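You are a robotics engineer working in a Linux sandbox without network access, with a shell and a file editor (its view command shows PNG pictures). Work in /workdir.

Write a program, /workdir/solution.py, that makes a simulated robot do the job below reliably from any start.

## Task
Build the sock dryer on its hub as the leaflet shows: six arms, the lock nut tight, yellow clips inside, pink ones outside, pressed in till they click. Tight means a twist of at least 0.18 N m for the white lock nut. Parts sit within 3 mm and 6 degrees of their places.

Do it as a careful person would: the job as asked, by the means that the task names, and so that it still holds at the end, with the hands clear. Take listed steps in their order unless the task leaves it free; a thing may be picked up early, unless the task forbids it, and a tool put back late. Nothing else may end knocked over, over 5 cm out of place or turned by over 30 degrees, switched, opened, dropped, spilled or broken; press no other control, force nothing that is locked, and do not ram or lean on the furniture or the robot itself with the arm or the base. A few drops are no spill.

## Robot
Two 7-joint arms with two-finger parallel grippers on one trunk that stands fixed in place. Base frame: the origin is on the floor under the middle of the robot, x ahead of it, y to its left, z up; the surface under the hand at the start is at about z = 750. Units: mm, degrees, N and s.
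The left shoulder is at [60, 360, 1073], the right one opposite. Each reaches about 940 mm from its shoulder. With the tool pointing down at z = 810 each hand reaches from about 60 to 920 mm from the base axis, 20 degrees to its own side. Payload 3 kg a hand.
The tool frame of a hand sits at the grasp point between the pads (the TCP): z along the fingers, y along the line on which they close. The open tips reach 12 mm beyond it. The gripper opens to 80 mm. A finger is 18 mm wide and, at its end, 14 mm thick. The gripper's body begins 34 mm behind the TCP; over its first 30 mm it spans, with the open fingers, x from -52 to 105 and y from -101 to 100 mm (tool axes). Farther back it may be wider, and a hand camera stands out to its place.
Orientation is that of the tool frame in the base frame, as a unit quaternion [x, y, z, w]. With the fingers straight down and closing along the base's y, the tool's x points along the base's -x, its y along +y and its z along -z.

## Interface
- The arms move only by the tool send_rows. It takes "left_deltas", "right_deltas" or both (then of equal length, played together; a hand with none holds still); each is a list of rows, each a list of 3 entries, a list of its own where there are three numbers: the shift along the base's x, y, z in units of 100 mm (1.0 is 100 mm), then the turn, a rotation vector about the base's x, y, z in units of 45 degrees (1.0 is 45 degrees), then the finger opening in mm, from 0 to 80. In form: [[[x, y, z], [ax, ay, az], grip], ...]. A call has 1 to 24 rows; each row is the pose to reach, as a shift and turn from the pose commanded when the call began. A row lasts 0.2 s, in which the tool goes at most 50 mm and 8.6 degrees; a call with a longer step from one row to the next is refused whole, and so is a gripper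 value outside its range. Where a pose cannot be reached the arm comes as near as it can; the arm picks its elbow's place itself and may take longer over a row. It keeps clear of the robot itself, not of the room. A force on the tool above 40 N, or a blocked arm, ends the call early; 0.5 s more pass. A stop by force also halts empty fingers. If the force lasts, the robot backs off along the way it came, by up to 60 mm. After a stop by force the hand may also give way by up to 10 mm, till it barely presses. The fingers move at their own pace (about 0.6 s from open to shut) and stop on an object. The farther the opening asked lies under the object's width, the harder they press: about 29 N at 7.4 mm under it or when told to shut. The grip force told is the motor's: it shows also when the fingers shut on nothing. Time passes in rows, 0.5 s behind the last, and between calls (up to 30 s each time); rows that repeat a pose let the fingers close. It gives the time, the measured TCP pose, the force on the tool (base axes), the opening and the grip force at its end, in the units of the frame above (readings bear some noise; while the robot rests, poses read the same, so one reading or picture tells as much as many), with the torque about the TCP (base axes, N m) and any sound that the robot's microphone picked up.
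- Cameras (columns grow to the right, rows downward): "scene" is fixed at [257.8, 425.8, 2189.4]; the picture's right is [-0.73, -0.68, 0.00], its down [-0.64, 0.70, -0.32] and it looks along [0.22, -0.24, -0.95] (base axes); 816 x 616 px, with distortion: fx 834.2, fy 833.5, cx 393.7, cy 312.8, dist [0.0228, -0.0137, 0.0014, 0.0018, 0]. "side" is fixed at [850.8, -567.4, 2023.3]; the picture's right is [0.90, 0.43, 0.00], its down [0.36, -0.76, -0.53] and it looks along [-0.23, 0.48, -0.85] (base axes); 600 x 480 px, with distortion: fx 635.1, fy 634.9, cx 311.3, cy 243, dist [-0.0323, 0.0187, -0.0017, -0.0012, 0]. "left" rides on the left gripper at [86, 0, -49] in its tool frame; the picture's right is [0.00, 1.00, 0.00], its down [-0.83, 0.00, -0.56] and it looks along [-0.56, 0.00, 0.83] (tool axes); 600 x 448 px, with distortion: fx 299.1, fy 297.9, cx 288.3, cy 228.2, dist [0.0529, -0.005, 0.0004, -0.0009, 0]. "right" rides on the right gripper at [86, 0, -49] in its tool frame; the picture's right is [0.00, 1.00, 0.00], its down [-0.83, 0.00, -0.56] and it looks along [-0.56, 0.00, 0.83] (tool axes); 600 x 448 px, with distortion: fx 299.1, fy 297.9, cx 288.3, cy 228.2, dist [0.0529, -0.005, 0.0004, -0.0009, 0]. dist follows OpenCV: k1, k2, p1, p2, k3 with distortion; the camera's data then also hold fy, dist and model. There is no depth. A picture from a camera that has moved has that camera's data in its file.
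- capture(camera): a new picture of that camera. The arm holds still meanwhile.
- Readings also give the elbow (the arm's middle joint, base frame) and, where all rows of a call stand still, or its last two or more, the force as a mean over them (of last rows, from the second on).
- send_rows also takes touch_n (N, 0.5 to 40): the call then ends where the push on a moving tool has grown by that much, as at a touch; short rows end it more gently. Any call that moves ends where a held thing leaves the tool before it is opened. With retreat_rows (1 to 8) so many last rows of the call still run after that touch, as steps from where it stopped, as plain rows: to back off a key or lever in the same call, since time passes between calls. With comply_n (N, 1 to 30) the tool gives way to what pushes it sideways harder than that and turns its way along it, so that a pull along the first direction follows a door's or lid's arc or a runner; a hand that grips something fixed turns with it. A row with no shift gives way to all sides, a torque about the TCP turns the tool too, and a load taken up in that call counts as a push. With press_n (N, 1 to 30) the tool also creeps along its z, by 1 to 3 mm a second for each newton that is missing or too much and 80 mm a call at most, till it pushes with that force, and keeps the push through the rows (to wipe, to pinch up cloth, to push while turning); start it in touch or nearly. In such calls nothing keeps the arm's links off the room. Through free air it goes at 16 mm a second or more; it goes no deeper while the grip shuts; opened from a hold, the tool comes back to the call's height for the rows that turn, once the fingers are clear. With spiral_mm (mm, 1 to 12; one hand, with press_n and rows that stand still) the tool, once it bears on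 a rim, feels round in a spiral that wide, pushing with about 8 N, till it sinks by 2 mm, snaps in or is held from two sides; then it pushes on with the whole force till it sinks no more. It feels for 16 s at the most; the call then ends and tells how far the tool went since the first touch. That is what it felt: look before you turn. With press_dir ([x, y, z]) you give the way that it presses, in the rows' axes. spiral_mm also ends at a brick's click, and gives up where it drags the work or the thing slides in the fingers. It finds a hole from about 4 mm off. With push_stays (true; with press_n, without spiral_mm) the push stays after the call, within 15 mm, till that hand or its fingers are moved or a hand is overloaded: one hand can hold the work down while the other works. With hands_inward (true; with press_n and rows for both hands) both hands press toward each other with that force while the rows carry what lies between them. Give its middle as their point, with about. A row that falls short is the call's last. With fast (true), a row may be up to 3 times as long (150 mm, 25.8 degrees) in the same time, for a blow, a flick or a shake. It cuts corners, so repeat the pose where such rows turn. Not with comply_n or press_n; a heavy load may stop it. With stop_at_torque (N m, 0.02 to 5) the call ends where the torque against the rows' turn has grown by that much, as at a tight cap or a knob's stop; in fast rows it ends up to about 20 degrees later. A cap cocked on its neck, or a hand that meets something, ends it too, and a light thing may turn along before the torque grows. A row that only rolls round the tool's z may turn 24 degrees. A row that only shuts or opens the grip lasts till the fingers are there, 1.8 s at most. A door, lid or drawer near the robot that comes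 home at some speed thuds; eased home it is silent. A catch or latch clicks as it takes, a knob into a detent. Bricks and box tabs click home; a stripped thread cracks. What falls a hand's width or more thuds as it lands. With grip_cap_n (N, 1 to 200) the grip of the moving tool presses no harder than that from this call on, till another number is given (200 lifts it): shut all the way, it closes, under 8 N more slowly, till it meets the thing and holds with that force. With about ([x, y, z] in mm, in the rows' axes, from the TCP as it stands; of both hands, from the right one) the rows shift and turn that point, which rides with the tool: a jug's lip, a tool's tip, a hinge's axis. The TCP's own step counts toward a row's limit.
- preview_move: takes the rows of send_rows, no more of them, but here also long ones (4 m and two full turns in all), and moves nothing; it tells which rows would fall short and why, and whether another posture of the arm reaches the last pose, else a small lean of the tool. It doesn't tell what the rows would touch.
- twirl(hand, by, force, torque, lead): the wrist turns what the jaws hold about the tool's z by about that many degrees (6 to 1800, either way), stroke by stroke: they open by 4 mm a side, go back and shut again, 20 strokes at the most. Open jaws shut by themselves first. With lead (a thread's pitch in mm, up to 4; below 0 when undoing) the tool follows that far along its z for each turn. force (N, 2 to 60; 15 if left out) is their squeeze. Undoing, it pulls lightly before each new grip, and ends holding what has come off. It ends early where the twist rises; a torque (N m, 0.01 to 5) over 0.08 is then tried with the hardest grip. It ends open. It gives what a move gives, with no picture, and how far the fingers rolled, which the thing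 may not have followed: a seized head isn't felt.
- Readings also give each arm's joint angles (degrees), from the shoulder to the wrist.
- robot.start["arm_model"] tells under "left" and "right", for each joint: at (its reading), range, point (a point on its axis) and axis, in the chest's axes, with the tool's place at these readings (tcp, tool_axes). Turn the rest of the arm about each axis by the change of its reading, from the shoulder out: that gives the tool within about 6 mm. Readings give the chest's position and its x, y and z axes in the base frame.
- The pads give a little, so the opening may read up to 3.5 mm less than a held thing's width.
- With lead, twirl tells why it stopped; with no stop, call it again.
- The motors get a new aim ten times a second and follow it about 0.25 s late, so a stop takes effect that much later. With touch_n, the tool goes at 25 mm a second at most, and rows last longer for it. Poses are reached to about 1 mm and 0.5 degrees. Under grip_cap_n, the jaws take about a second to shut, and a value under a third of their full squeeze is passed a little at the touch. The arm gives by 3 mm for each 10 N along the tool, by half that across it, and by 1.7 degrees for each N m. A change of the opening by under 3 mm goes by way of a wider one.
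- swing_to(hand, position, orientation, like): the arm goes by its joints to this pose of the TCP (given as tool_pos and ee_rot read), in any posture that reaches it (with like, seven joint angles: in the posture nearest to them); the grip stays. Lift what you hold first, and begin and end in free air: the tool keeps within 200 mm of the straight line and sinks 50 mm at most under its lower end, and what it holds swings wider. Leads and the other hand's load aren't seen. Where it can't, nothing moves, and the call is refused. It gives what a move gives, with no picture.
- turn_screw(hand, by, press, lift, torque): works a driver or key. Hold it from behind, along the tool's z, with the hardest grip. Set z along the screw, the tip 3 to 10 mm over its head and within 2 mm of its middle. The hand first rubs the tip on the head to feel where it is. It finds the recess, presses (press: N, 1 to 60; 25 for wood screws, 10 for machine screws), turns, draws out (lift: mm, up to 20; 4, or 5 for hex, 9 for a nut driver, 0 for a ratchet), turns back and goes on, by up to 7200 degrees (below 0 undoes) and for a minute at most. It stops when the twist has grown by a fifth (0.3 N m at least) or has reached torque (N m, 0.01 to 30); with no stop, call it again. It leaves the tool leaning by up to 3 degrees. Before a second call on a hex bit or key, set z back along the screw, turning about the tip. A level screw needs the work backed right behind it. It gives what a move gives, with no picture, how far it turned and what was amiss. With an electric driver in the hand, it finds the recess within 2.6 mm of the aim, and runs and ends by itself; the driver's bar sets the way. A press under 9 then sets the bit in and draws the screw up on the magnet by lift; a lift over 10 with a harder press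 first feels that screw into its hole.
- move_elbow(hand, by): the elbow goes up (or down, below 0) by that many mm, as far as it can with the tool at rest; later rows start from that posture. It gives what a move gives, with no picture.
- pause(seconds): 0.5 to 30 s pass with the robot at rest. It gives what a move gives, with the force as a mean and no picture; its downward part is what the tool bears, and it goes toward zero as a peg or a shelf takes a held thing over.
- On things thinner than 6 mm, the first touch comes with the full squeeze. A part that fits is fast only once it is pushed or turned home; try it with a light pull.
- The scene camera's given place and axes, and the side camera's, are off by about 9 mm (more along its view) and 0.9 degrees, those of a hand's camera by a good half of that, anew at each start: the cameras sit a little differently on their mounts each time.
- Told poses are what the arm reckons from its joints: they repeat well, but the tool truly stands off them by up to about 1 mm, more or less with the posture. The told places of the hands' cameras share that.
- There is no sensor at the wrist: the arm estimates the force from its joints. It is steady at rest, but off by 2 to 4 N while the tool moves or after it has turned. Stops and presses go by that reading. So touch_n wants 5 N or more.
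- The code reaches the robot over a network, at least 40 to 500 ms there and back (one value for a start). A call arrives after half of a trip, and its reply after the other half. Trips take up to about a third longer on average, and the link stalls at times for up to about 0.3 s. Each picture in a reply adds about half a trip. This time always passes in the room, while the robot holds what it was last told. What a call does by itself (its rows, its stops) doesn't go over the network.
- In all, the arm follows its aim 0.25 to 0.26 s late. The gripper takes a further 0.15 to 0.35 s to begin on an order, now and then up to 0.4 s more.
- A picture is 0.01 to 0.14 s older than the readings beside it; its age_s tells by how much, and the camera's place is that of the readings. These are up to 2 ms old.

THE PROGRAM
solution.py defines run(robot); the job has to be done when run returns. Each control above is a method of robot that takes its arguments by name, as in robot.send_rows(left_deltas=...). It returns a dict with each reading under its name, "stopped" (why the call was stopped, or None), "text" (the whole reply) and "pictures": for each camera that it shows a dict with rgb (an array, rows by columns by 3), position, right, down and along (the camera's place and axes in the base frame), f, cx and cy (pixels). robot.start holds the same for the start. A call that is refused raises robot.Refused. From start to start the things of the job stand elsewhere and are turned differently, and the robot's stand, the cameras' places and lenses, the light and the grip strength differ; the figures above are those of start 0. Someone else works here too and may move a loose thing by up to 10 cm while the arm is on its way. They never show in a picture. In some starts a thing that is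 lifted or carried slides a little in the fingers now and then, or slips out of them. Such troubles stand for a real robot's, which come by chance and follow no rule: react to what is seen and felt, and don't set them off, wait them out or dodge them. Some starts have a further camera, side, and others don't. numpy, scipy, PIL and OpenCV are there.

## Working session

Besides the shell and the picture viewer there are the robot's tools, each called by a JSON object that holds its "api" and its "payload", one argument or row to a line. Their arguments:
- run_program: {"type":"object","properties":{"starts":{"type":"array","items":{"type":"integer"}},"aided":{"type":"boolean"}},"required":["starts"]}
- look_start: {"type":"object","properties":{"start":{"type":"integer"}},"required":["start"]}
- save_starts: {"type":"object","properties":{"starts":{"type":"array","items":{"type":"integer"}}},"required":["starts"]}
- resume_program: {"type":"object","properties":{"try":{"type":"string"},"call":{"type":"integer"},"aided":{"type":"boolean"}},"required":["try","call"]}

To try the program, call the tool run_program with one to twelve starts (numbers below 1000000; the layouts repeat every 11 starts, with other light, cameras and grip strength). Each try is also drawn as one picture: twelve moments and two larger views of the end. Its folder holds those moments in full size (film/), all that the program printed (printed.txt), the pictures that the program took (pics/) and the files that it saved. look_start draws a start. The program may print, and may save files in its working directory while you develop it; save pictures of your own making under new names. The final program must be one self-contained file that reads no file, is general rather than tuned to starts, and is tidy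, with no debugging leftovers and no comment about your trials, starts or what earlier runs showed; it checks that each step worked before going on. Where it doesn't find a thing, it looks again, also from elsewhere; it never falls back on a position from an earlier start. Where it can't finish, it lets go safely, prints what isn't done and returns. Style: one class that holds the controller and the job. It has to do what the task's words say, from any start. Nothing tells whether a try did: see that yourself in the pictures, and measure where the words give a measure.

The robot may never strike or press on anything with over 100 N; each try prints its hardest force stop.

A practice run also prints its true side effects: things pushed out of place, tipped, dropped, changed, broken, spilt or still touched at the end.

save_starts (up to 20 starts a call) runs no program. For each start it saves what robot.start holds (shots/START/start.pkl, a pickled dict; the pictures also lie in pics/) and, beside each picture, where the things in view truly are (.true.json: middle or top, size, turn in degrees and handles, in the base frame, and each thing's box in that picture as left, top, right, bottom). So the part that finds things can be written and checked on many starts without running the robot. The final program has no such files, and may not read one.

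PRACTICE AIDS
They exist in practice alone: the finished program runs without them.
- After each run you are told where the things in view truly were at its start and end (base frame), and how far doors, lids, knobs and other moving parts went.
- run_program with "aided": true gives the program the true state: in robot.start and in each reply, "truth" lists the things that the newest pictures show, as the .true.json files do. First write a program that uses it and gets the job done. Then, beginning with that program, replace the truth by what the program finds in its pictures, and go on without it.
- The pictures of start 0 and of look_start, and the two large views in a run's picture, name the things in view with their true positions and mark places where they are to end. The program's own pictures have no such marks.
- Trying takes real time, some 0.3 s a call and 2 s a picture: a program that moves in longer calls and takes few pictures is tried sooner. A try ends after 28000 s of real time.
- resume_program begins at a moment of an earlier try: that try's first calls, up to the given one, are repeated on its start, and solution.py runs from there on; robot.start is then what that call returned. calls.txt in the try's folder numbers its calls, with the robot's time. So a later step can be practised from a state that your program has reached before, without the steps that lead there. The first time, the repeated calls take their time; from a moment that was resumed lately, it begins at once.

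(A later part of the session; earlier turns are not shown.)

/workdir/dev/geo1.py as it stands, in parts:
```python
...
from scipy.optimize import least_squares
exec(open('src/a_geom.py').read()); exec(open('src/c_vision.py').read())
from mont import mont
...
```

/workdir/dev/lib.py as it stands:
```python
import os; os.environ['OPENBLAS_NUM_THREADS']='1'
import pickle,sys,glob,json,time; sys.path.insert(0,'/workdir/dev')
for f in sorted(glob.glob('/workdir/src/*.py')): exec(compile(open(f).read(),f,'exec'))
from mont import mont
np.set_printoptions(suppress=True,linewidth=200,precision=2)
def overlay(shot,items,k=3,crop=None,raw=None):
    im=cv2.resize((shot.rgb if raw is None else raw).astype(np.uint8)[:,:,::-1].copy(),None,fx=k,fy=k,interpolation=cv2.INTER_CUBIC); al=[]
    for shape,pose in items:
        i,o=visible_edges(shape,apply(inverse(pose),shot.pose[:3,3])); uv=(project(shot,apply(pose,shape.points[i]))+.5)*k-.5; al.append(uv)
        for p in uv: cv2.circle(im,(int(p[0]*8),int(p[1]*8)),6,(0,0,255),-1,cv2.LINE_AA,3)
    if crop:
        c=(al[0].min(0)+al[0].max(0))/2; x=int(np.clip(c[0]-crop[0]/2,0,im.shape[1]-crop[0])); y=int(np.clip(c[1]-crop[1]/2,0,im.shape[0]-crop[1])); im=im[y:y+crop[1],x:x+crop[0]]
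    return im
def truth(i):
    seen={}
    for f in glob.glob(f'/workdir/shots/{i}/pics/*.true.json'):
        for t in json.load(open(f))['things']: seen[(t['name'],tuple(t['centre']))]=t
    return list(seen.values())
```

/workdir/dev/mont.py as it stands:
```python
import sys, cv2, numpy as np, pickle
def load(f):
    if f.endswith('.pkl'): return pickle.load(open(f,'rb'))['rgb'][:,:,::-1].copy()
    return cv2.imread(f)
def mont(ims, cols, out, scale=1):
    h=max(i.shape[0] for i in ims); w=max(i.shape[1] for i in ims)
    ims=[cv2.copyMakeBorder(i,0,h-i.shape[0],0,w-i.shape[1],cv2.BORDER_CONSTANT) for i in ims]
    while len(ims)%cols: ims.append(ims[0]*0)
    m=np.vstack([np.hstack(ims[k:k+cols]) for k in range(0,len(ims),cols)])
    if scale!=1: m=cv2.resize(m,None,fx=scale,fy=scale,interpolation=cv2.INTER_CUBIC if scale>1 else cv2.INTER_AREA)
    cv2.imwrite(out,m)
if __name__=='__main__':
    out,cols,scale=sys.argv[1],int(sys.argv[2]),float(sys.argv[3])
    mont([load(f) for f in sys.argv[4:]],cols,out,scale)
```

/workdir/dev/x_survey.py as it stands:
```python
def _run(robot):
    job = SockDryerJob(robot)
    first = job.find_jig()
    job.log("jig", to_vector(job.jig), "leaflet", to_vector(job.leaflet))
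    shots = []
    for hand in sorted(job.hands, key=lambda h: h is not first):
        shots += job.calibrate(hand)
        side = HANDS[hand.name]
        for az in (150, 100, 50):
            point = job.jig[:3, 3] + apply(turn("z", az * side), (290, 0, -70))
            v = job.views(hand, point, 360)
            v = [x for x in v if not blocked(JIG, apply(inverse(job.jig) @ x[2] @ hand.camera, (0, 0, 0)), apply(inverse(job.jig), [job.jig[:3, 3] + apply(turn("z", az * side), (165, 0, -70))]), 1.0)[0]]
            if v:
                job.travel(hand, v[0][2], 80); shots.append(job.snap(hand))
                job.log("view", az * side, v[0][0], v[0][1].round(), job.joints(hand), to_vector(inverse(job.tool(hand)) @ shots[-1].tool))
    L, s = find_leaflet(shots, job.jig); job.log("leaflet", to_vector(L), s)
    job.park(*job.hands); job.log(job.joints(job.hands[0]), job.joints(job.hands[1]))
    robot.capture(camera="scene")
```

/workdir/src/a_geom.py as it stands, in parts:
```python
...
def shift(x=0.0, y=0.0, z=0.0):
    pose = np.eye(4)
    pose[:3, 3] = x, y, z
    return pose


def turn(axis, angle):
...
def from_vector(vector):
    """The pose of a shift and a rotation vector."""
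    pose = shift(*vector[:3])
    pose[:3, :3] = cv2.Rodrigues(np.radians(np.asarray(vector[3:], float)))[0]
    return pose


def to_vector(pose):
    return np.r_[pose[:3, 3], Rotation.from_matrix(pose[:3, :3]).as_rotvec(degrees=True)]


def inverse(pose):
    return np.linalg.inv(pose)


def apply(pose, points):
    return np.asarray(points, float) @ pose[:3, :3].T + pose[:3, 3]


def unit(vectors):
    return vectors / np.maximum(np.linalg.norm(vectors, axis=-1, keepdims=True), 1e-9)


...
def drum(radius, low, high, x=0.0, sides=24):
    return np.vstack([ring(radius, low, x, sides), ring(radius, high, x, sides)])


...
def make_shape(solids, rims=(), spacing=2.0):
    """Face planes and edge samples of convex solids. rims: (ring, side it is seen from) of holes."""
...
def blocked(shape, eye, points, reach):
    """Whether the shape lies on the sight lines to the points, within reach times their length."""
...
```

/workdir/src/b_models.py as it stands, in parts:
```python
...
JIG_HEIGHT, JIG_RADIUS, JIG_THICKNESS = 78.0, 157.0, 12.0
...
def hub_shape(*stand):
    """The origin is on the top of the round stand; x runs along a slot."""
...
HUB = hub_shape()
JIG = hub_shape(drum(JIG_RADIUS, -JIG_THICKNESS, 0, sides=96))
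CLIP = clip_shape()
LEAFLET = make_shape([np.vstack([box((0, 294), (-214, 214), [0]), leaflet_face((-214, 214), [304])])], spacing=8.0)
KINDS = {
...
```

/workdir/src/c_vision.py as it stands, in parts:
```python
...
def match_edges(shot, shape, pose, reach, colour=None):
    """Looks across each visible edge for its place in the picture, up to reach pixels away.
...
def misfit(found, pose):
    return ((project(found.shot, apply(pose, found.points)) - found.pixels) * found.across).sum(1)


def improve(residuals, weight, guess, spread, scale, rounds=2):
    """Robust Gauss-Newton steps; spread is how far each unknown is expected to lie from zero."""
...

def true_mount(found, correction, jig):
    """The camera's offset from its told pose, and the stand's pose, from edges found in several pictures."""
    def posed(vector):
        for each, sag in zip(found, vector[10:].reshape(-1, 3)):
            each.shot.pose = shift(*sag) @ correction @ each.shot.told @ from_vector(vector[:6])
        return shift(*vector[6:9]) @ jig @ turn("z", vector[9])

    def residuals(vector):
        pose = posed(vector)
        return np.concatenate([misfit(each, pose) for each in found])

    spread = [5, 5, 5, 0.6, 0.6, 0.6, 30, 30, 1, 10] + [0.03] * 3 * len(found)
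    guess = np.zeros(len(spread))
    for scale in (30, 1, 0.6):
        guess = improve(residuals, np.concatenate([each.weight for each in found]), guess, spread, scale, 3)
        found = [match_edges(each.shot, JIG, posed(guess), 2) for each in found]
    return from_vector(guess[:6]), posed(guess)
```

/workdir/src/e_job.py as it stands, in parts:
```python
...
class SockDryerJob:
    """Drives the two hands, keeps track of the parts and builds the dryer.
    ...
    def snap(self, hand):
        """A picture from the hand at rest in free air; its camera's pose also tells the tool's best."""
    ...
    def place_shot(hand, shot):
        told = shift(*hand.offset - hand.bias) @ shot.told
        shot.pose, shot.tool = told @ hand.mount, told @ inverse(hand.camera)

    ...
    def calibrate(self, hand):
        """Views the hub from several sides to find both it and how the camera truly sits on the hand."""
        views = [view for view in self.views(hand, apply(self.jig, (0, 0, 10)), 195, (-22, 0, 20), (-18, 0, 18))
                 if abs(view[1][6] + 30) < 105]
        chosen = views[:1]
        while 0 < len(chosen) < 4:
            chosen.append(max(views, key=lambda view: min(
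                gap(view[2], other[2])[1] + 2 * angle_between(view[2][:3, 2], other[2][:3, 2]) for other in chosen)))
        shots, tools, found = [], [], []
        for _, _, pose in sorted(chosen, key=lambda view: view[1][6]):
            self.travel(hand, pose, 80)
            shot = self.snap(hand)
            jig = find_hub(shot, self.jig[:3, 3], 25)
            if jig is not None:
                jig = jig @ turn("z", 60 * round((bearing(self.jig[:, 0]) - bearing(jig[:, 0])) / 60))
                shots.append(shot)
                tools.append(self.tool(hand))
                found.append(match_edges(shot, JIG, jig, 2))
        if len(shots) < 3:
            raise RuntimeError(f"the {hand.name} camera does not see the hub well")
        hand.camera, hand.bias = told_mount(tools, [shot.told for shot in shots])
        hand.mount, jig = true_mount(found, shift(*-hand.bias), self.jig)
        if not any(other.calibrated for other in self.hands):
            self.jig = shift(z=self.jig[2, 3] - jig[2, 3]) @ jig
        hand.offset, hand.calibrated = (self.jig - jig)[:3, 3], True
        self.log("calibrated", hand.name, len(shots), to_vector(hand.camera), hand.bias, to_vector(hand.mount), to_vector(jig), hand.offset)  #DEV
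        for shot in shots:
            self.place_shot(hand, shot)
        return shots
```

```bash
ls /workdir/runs
```

```text
002_start1
003_start0
004_start3
005_start3
007_start0
007_start7
007_start8
```

```bash
cd /workdir && cat >> dev/lib.py <<'EOF'
def records(folder):
    out=[]
    with open(folder+'/record.pk','rb') as f:
        while True:
            try: out.append(pickle.load(f))
            except Exception: return out
def decode(r):
    return {**r,'pictures':{c:{**p,'rgb':cv2.imdecode(p['rgb'],1)} for c,p in r['pictures'].items()}}
class End(BaseException): pass
class Replay:
    class Refused(Exception): pass
    def __init__(self,folder,stop=10**9):
        self.rec=records(folder); self.start=decode(self.rec[0][2]); self.count=0; self.stop=stop
    def __getattr__(self,name):
        def call(**kw):
            self.count+=1
            if self.count>=min(len(self.rec),self.stop+1): raise End('end of record')
            n,k,r=self.rec[self.count]
            if n!=name: raise End(f'diverged at {self.count}: {name} vs {n}')
            if 'refused' in r: raise self.Refused(r['refused'])
            return decode(r)
        return call
def _log(self,*a): print("[%d]"%getattr(self.robot,'count',0),*[round(float(x),2) if isinstance(x,(float,np.floating)) else x for x in a])
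SockDryerJob.log=_log
def label(im,t):
    im=im.copy(); cv2.putText(im,str(t),(5,22),0,.7,(0,0,0),4); cv2.putText(im,str(t),(5,22),0,.7,(0,255,255),1); return im
EOF
cat > dev/pics.py <<'EOF'
exec(open('/workdir/dev/lib.py').read())
R=records(sys.argv[1]); a,b=int(sys.argv[2]),int(sys.argv[3]); cols=int(sys.argv[4]); sc=float(sys.argv[5])
ims=[label(cv2.resize(p['rgb'][:,:,::-1],(600,448)),f'{i} {c}') for i,(n,k,r) in enumerate(R) if a<=i<=b and n=='capture' for c,p in decode(r)['pictures'].items()]
mont(ims,cols,'v/a.png',sc)
EOF
python3 dev/pics.py runs/007_start8 0 99 4 0.66
```

```text
(no output)
```

View /workdir/v/a.png

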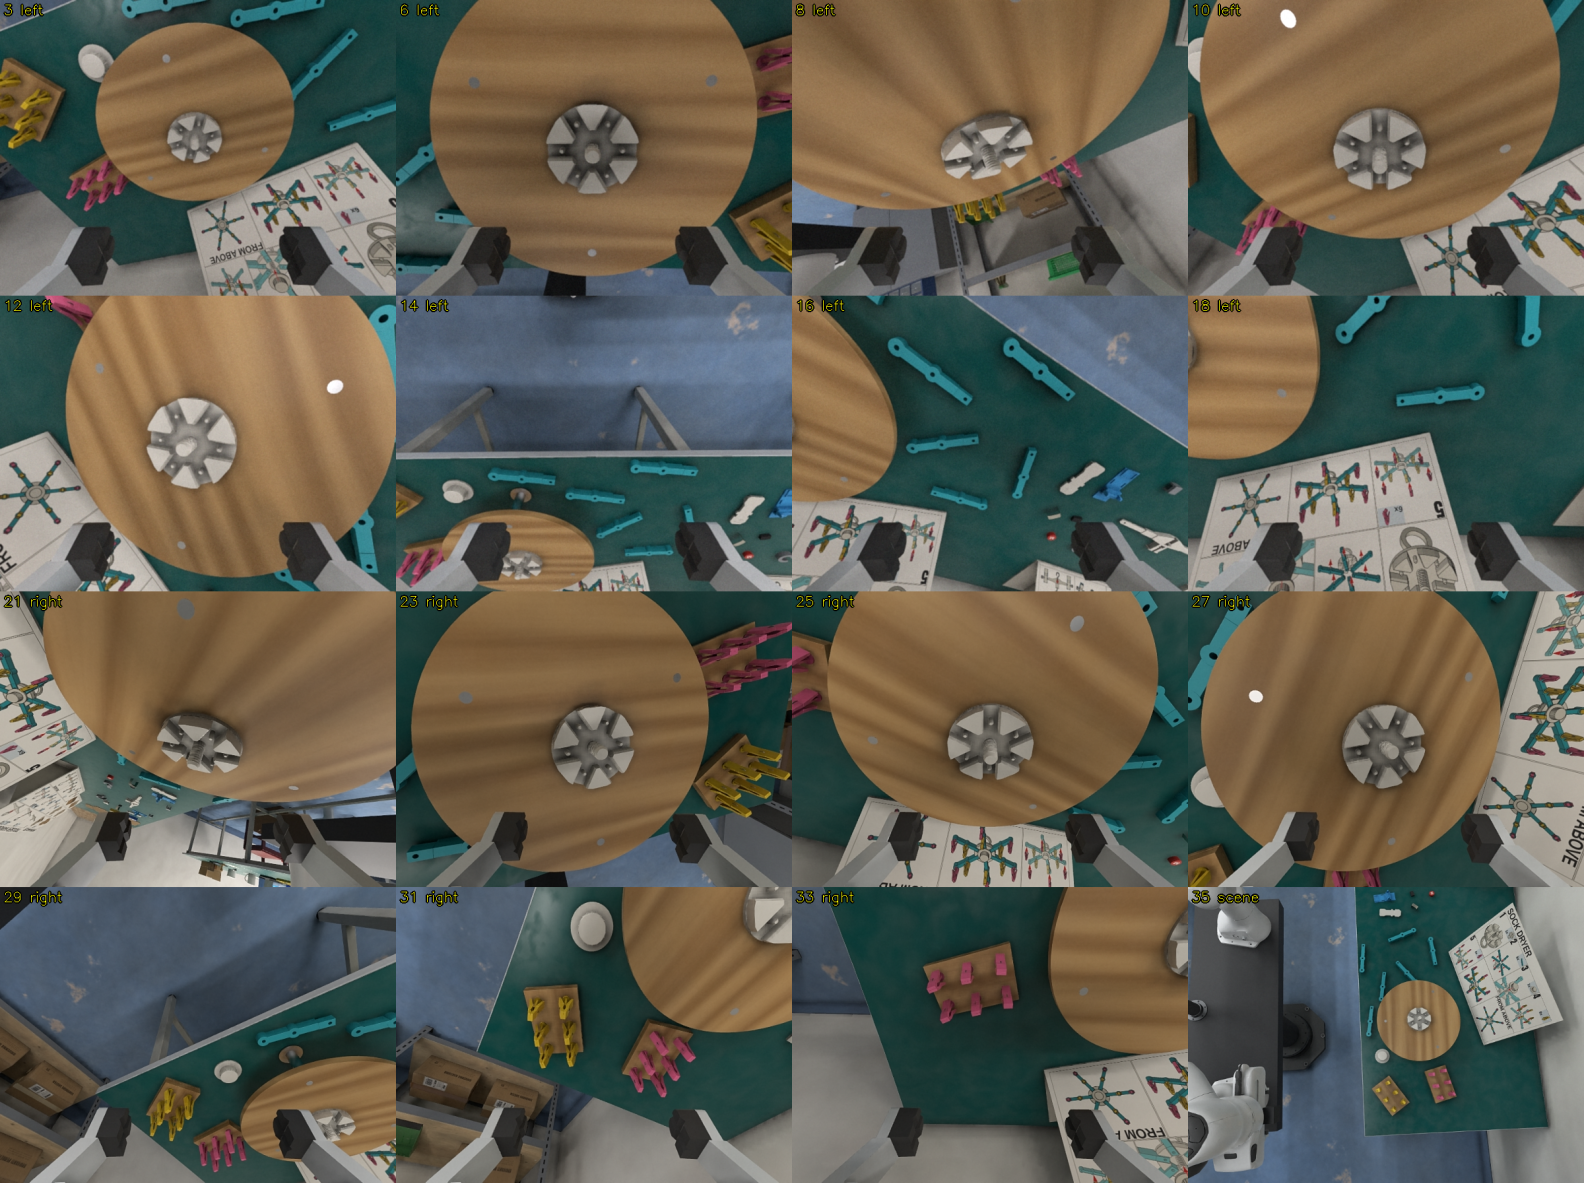

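```bash
cd /workdir && cat > dev/t6.py <<'EOF'
exec(open('dev/lib.py').read())
tm=true_mount
def true_mount(found,correction,jig):
    for sag,zs in((0.03,1),(0.005,1),(0.005,.03),(0.03,.03),(0.1,.1)):
        f=found
        def posed(vector):
            for each, s in zip(f, vector[10:].reshape(-1, 3)):
                each.shot.pose = shift(*s) @ correction @ each.shot.told @ from_vector(vector[:6])
            return shift(*vector[6:9]) @ jig @ turn("z", vector[9])
        def residuals(vector):
            pose = posed(vector)
            return np.concatenate([misfit(each, pose) for each in f])
        spread = [5, 5, 5, 0.6, 0.6, 0.6, 30, 30, zs, 10] + [sag] * 3 * len(f)
        guess = np.zeros(len(spread))
        for scale in (30, 1, 0.6):
            guess = improve(residuals, np.concatenate([each.weight for each in f]), guess, spread, scale, 3)
            f = [match_edges(each.shot, JIG, posed(guess), 2) for each in f]
        r=residuals(guess)
        print('   ',sag,zs,guess[:6],to_vector(posed(guess))[[0,1,2,5]],'med',np.median(abs(r)).round(3),'sag',guess[10:].round(1))
    return tm(found,correction,jig)
for s in (0,7,8):
    r=Replay(f'runs/007_start{s}'); exec(open('dev/x_survey.py').read().replace('job.log(','len(').replace('len("view"','(("view"').replace('.tool))','.tool)))').replace('len("jig"','("jig"').replace('len("leaflet"','("leaflet"').replace('len(job.joints','(job.joints'))
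    _run(r)
EOF
python3 dev/t6.py
```

```text
    0.03 1 [ 1.97  2.59  1.18 -0.02 -0.25 -0.26] [670.   100.09 828.03  29.99] med 0.146 sag [ 0.  0. -0. -0.  0.  0. -0.  0.  0.  0. -0. -0.]
    0.005 1 [ 1.98  2.6   1.18 -0.02 -0.25 -0.26] [670.   100.09 828.03  29.99] med 0.154 sag [ 0.  0. -0. -0.  0.  0. -0.  0.  0.  0. -0.  0.]
    0.005 0.03 [ 1.97  2.58  1.2  -0.02 -0.25 -0.26] [670.   100.1  828.    29.99] med 0.153 sag [ 0.  0. -0. -0.  0.  0. -0.  0.  0.  0. -0.  0.]
    0.03 0.03 [ 1.97  2.58  1.21 -0.02 -0.25 -0.26] [670.01 100.1  828.    29.99] med 0.147 sag [ 0.  0. -0. -0.  0.  0. -0.  0.  0.  0. -0. -0.]
    0.1 0.1 [ 1.95  2.57  1.21 -0.02 -0.24 -0.27] [670.01 100.1  828.    30.  ] med 0.139 sag [ 0.  0. -0. -0.  0.  0. -0.  0.  0.  0. -0. -0.]
[12] calibrated right 4 [ 86.09   0.15 -49.08 -26.8  -26.8   87.08] [ 0.67  0.12 -0.47] [ 1.97  2.59  1.18 -0.02 -0.25 -0.26] [670.   100.09 828.03   0.     0.    29.99] [ 0.    0.   -0.03]
    0.03 1 [ 3.38 -2.85  1.5   0.   -0.16  0.06] [670.13 100.51 827.95  30.02] med 0.275 sag [ 0. -0. -0. -0. -0.  0. -0.  0. -0.  0.  0.  0.]
    0.005 1 [ 3.39 -2.86  1.52  0.01 -0.16  0.06] [670.13 100.51 827.92  30.02] med 0.297 sag [ 0. -0. -0. -0. -0.  0. -0.  0. -0.  0.  0.  0.]
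    0.005 0.03 [ 3.38 -2.8   1.46  0.01 -0.16  0.06] [670.12 100.51 828.    30.02] med 0.295 sag [ 0. -0. -0. -0. -0.  0. -0.  0. -0.  0.  0.  0.]
    0.03 0.03 [ 3.38 -2.82  1.45  0.01 -0.16  0.06] [670.13 100.51 828.    30.02] med 0.279 sag [ 0. -0. -0. -0. -0.  0. -0.  0. -0.  0.  0.  0.]
    0.1 0.1 [ 3.35 -2.84  1.41  0.   -0.15  0.04] [670.13 100.49 828.01  30.04] med 0.227 sag [-0.  -0.  -0.2  0.   0.   0.2 -0.1  0.  -0.1  0.1 -0.   0.1]
[28] calibrated left 4 [ 86.07  -0.03 -49.09 -26.81 -26.83  87.06] [-0.49  0.31 -0.5 ] [ 3.38 -2.85  1.5   0.   -0.16  0.06] [670.13 100.51 827.95   0.     0.    30.02] [-0.13 -0.41  0.05]
    0.03 1 [-1.83 -3.38 -3.81  0.27  0.03  0.09] [419.79  50.33 827.94 -29.7 ] med 0.36 sag [-0.  0.  0.  0. -0.  0. -0. -0. -0.  0. -0.  0.]
    0.005 1 [-1.85 -3.37 -3.81  0.27  0.04  0.08] [419.79  50.33 827.94 -29.69] med 0.374 sag [-0.  0.  0.  0. -0.  0. -0. -0. -0.  0. -0.  0.]
    0.005 0.03 [-1.84 -3.35 -3.86  0.27  0.04  0.08] [419.78  50.33 828.   -29.69] med 0.378 sag [-0.  0.  0.  0. -0.  0. -0. -0. -0.  0. -0.  0.]
    0.03 0.03 [-1.82 -3.35 -3.86  0.27  0.03  0.09] [419.78  50.32 828.   -29.7 ] med 0.363 sag [-0.  0.  0.  0. -0.  0. -0. -0. -0.  0. -0.  0.]
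    0.1 0.1 [-1.65 -3.35 -3.85  0.26 -0.02  0.16] [419.77  50.31 827.98 -29.78] med 0.323 sag [-0.   0.2  0.   0.1 -0.1  0.1 -0.1 -0.  -0.2  0.  -0.1  0.1]
[12] calibrated right 4 [ 85.94  -0.03 -48.85 -26.79 -26.75  87.01] [-0.32 -1.15 -0.6 ] [-1.83 -3.38 -3.81  0.27  0.03  0.09] [419.79  50.33 827.94   0.     0.   -29.7 ] [0.   0.   0.06]
    0.03 1 [ 0.31 -0.71  3.34  0.42  0.5   0.61] [419.01  50.64 828.8  -29.92] med 0.287 sag [-0.  0. -0.  0. -0. -0.  0. -0.  0.  0.  0.  0.]
    0.005 1 [ 0.3  -0.7   3.28  0.41  0.51  0.58] [418.99  50.66 828.86 -29.89] med 0.288 sag [-0.  0. -0.  0. -0. -0.  0. -0.  0.  0.  0.  0.]
    0.005 0.03 [ 0.38 -1.13  4.02  0.38  0.53  0.53] [419.09  50.64 828.05 -29.85] med 0.376 sag [ 0.  0. -0. -0. -0. -0. -0. -0.  0.  0.  0.  0.]
    0.03 0.03 [ 0.43 -1.09  4.03  0.4   0.51  0.58] [419.1   50.61 828.04 -29.9 ] med 0.342 sag [ 0.   0.1 -0.  -0.  -0.1 -0.  -0.  -0.   0.   0.   0.   0. ]
    0.1 0.1 [ 0.59 -0.95  3.96  0.44  0.44  0.73] [419.11  50.56 828.13 -30.06] med 0.25 sag [ 0.   0.3 -0.2 -0.1 -0.3 -0.1  0.  -0.2  0.1  0.   0.1  0. ]
[28] calibrated left 4 [ 85.97   0.16 -48.5  -26.86 -26.82  86.98] [ 0.9   0.51 -0.07] [ 0.31 -0.71  3.34  0.42  0.5   0.61] [419.01  50.64 828.8    0.     0.   -29.92] [ 0.78 -0.31 -0.8 ]
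    0.03 1 [-2.15 -3.35  5.02 -0.3  -0.22  0.16] [ 720.72 -100.7   827.97  -29.87] med 0.269 sag [ 0.  0.  0. -0. -0. -0.  0. -0.  0. -0.  0. -0.]
    0.005 1 [-2.15 -3.35  5.02 -0.3  -0.22  0.16] [ 720.72 -100.7   827.97  -29.87] med 0.276 sag [ 0.  0.  0. -0. -0. -0.  0. -0.  0. -0.  0. -0.]
    0.005 0.03 [-2.14 -3.34  4.99 -0.3  -0.22  0.16] [ 720.72 -100.69  828.    -29.87] med 0.278 sag [ 0.  0.  0. -0. -0. -0.  0. -0.  0. -0.  0. -0.]
    0.03 0.03 [-2.15 -3.33  5.   -0.3  -0.22  0.16] [ 720.72 -100.69  828.    -29.88] med 0.27 sag [ 0.  0.  0. -0. -0. -0.  0. -0.  0. -0.  0. -0.]
    0.1 0.1 [-2.13 -3.33  5.01 -0.3  -0.23  0.18] [ 720.71 -100.68  827.99  -29.89] med 0.25 sag [ 0.1  0.1  0.  -0.  -0.  -0.   0.1 -0.1  0.  -0.1  0.  -0. ]
[12] calibrated left 4 [ 86.02  -0.13 -49.04 -26.82 -26.8   87.12] [-0.79 -0.54 -0.59] [-2.15 -3.35  5.02 -0.3  -0.22  0.16] [ 720.72 -100.7   827.97    0.      0.    -29.87] [0.   0.   0.03]
    0.03 1 [ -6.35  -5.81 -11.78  -0.06  -0.13  -0.35] [ 719.52 -100.79  829.36  -30.28] med 0.351 sag [-0.  -0.  -0.   0.  -0.  -0.   0.1  0.   0.  -0.   0.  -0. ]
    0.005 1 [ -6.32  -5.81 -11.8   -0.06  -0.14  -0.34] [ 719.52 -100.78  829.37  -30.29] med 0.37 sag [-0. -0. -0.  0. -0. -0.  0.  0.  0. -0.  0. -0.]
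    0.005 0.03 [ -6.29  -6.63 -10.65  -0.13  -0.2   -0.27] [ 719.68 -100.73  828.06  -30.37] med 0.449 sag [-0. -0. -0.  0.  0. -0.  0.  0.  0. -0. -0. -0.]
    0.03 0.03 [ -6.23  -6.65 -10.63  -0.13  -0.2   -0.27] [ 719.69 -100.71  828.06  -30.37] med 0.436 sag [-0.  -0.  -0.1  0.   0.  -0.   0.   0.   0.  -0.  -0.  -0. ]
    0.1 0.1 [ -6.57  -6.34 -10.77  -0.07  -0.1   -0.4 ] [ 719.71 -100.72  828.26  -30.23] med 0.301 sag [-0.2 -0.2 -0.4  0.1  0.2 -0.   0.2  0.1  0.2 -0.1 -0.1 -0. ]
[27] calibrated right 4 [ 86.11   0.04 -49.16 -26.83 -26.8   87.1 ] [ 0.46  1.53 -0.87] [ -6.35  -5.81 -11.78  -0.06  -0.13  -0.35] [ 719.52 -100.79  829.36    0.      0.    -30.28] [ 1.2   0.1  -1.36]
```

```bash
cd /workdir && cat > dev/ed.py <<'EOF'
def sub(f,a,b):
    f='/workdir/src/'+{'a':'a_geom','b':'b_models','c':'c_vision','d':'d_kin','e':'e_job'}[f]+'.py' if len(f)==1 else f
    s=open(f).read(); assert s.count(a)==1,(f,a,s.count(a)); open(f,'w').write(s.replace(a,b))
def put(f,name,text):
    """Replaces the function or method of this name."""
    import ast
    f='/workdir/src/'+{'a':'a_geom','b':'b_models','c':'c_vision','d':'d_kin','e':'e_job'}[f]+'.py'
    s=open(f).read(); L=s.splitlines(True)
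    n=[x for x in ast.walk(ast.parse(s)) if isinstance(x,ast.FunctionDef) and x.name==name]; assert len(n)==1,(name,len(n)); n=n[0]
    a=min([n.lineno]+[d.lineno for d in n.decorator_list])-1; b=n.end_lineno
    if not text.strip():
        while b<len(L) and not L[b].strip(): b+=1
        open(f,'w').write(''.join(L[:a]+L[b:]).rstrip('\n')+'\n')
    else: open(f,'w').write(''.join(L[:a])+text.strip('\n')+'\n'+''.join(L[b:]))
EOF
python3 - <<'EOF'
exec(open('dev/ed.py').read())
put('c','true_mount','''
def true_mount(found, correction, jig):
    """The camera's offset from its told pose, and the stand's pose, from edges found in several pictures."""
    def posed(vector):
        for each, sag in zip(found, vector[12:].reshape(-1, 3)):
            each.shot.pose = shift(*sag) @ correction @ each.shot.told @ from_vector(vector[:6])
        return jig @ from_vector(vector[6:12])

    def residuals(vector):
        pose = posed(vector)
        return np.concatenate([misfit(each, pose) for each in found])

    spread = [5, 5, 5, 0.6, 0.6, 0.6, 30, 30, 0.1, 0.02, 0.02, 10] + [0.06] * 3 * len(found)
    guess = np.zeros(len(spread))
    for scale in (30, 1, 0.6):
        guess = improve(residuals, np.concatenate([each.weight for each in found]), guess, spread, scale, 3)
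        found = [match_edges(each.shot, JIG, posed(guess), 2) for each in found]
    return from_vector(guess[:6]), jig @ shift(*guess[6:9]) @ turn("z", guess[11])
''')
put('c','ground','''
def sight_lines(shot, pixels):
    matrix = np.array([[shot.focal[0], 0, shot.centre[0]], [0, shot.focal[1], shot.centre[1]], [0, 0, 1]])
    flat = cv2.undistortPoints(np.asarray(pixels, float).reshape(-1, 1, 2), matrix, shot.dist)[:, 0]
    return unit(np.c_[flat, np.ones(len(flat))]) @ shot.pose[:3, :3].T


def ground(shot, pixels, z):
    """Where the sight lines of pixels meet the level z, at most 2.5 m away."""
    rays = sight_lines(shot, pixels)
    length = np.minimum((z - shot.pose[2, 3]) / np.minimum(rays[:, 2], -1e-3), 2500)
    return shot.pose[:3, 3] + rays * length[:, None]


def shadow(shot, shape, pose):
    """The coarse silhouette of a large shape, which may reach behind the camera."""
    rows, columns = shot.hidden.shape
    pixels = np.stack(np.meshgrid(np.arange(1.5, columns, 4), np.arange(1.5, rows, 4)), -1)
    eye = apply(inverse(pose), shot.pose[:3, 3])
    mask = blocked(shape, eye, eye + sight_lines(shot, pixels) @ pose[:3, :3], np.inf).reshape(pixels.shape[:2])
    return cv2.dilate(cv2.resize(mask.astype(np.uint8), (columns, rows)), np.ones((5, 5), np.uint8))
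''')
sub('b','JIG = hub_shape(drum(JIG_RADIUS, -JIG_THICKNESS, 0, sides=96))\n','JIG = hub_shape(drum(JIG_RADIUS, -JIG_THICKNESS, 0, sides=96))\nSTAND = make_shape([drum(JIG_RADIUS, -JIG_THICKNESS, 0)], spacing=20.0)\n')
sub('e','''        return shots
''','''        return shots
''')
EOF
cat > dev/t7.py <<'EOF'
exec(open('dev/lib.py').read())
def all_shots(folder):
    r=Replay(folder); got=[]; snap=SockDryerJob.snap; jobs=[]
    def sn(self,hand):
        s=snap(self,hand); got.append((hand,s)); jobs.append(self); s.n=r.count; return s
    SockDryerJob.snap=sn; SockDryerJob.log=lambda *a:None
    exec(open('dev/x_survey.py').read(),globals()); _run(r); SockDryerJob.snap=snap
    job=jobs[0]
    for h,s in got: job.place_shot(h,s)
    return job,[s for h,s in got],r.start.get('truth')
if __name__=='__main__':
    ims=[]
    for k,ns in((0,(16,18,32,34)),(7,(16,18,33,35)),(8,(16,18,31,33))):
        job,S,T=all_shots(f'runs/007_start{k}')
        for s in S:
            if s.n in ns:
                im=s.rgb.copy()
                for c,col in(('teal',(0,255,255)),('white',(255,255,255)),('yellow',(255,255,0)),('pink',(255,0,255))):
                    im[s.masks[c]>0]=im[s.masks[c]>0]*.5+np.array(col)*.5
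                h=s.fingers|shadow(s,LEAFLET,job.leaflet)|shadow(s,STAND,job.jig); im[h>0]*=(1,.5,.5)
                ims.append(label(im.astype(np.uint8)[:,:,::-1],f'{k} {s.n}'))
    mont(ims,4,'v/a.png',.66); print(T[0])
EOF
python3 dev/t7.py
```

```text
{'name': 'teal dryer arm', 'centre': [518.0, 188.0, 758.0], 'size': [126.0, 21.0, 16.0], 'yaw': -95.0, 'tilt': 0, 'foot_top_z': [750.0, 766.0]}
```

View /workdir/v/a.png

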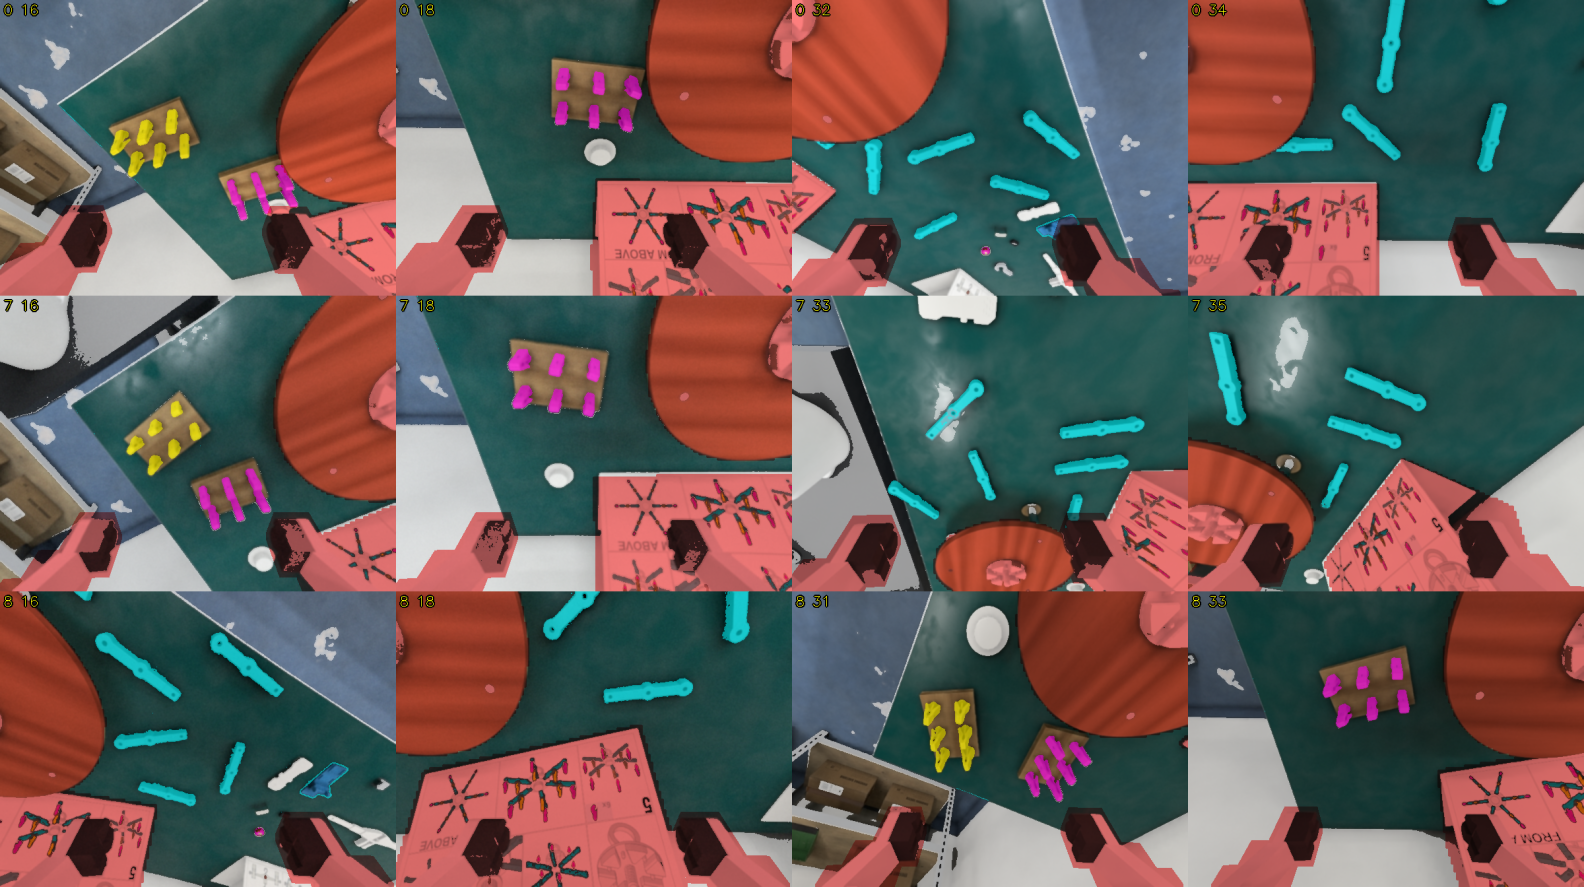

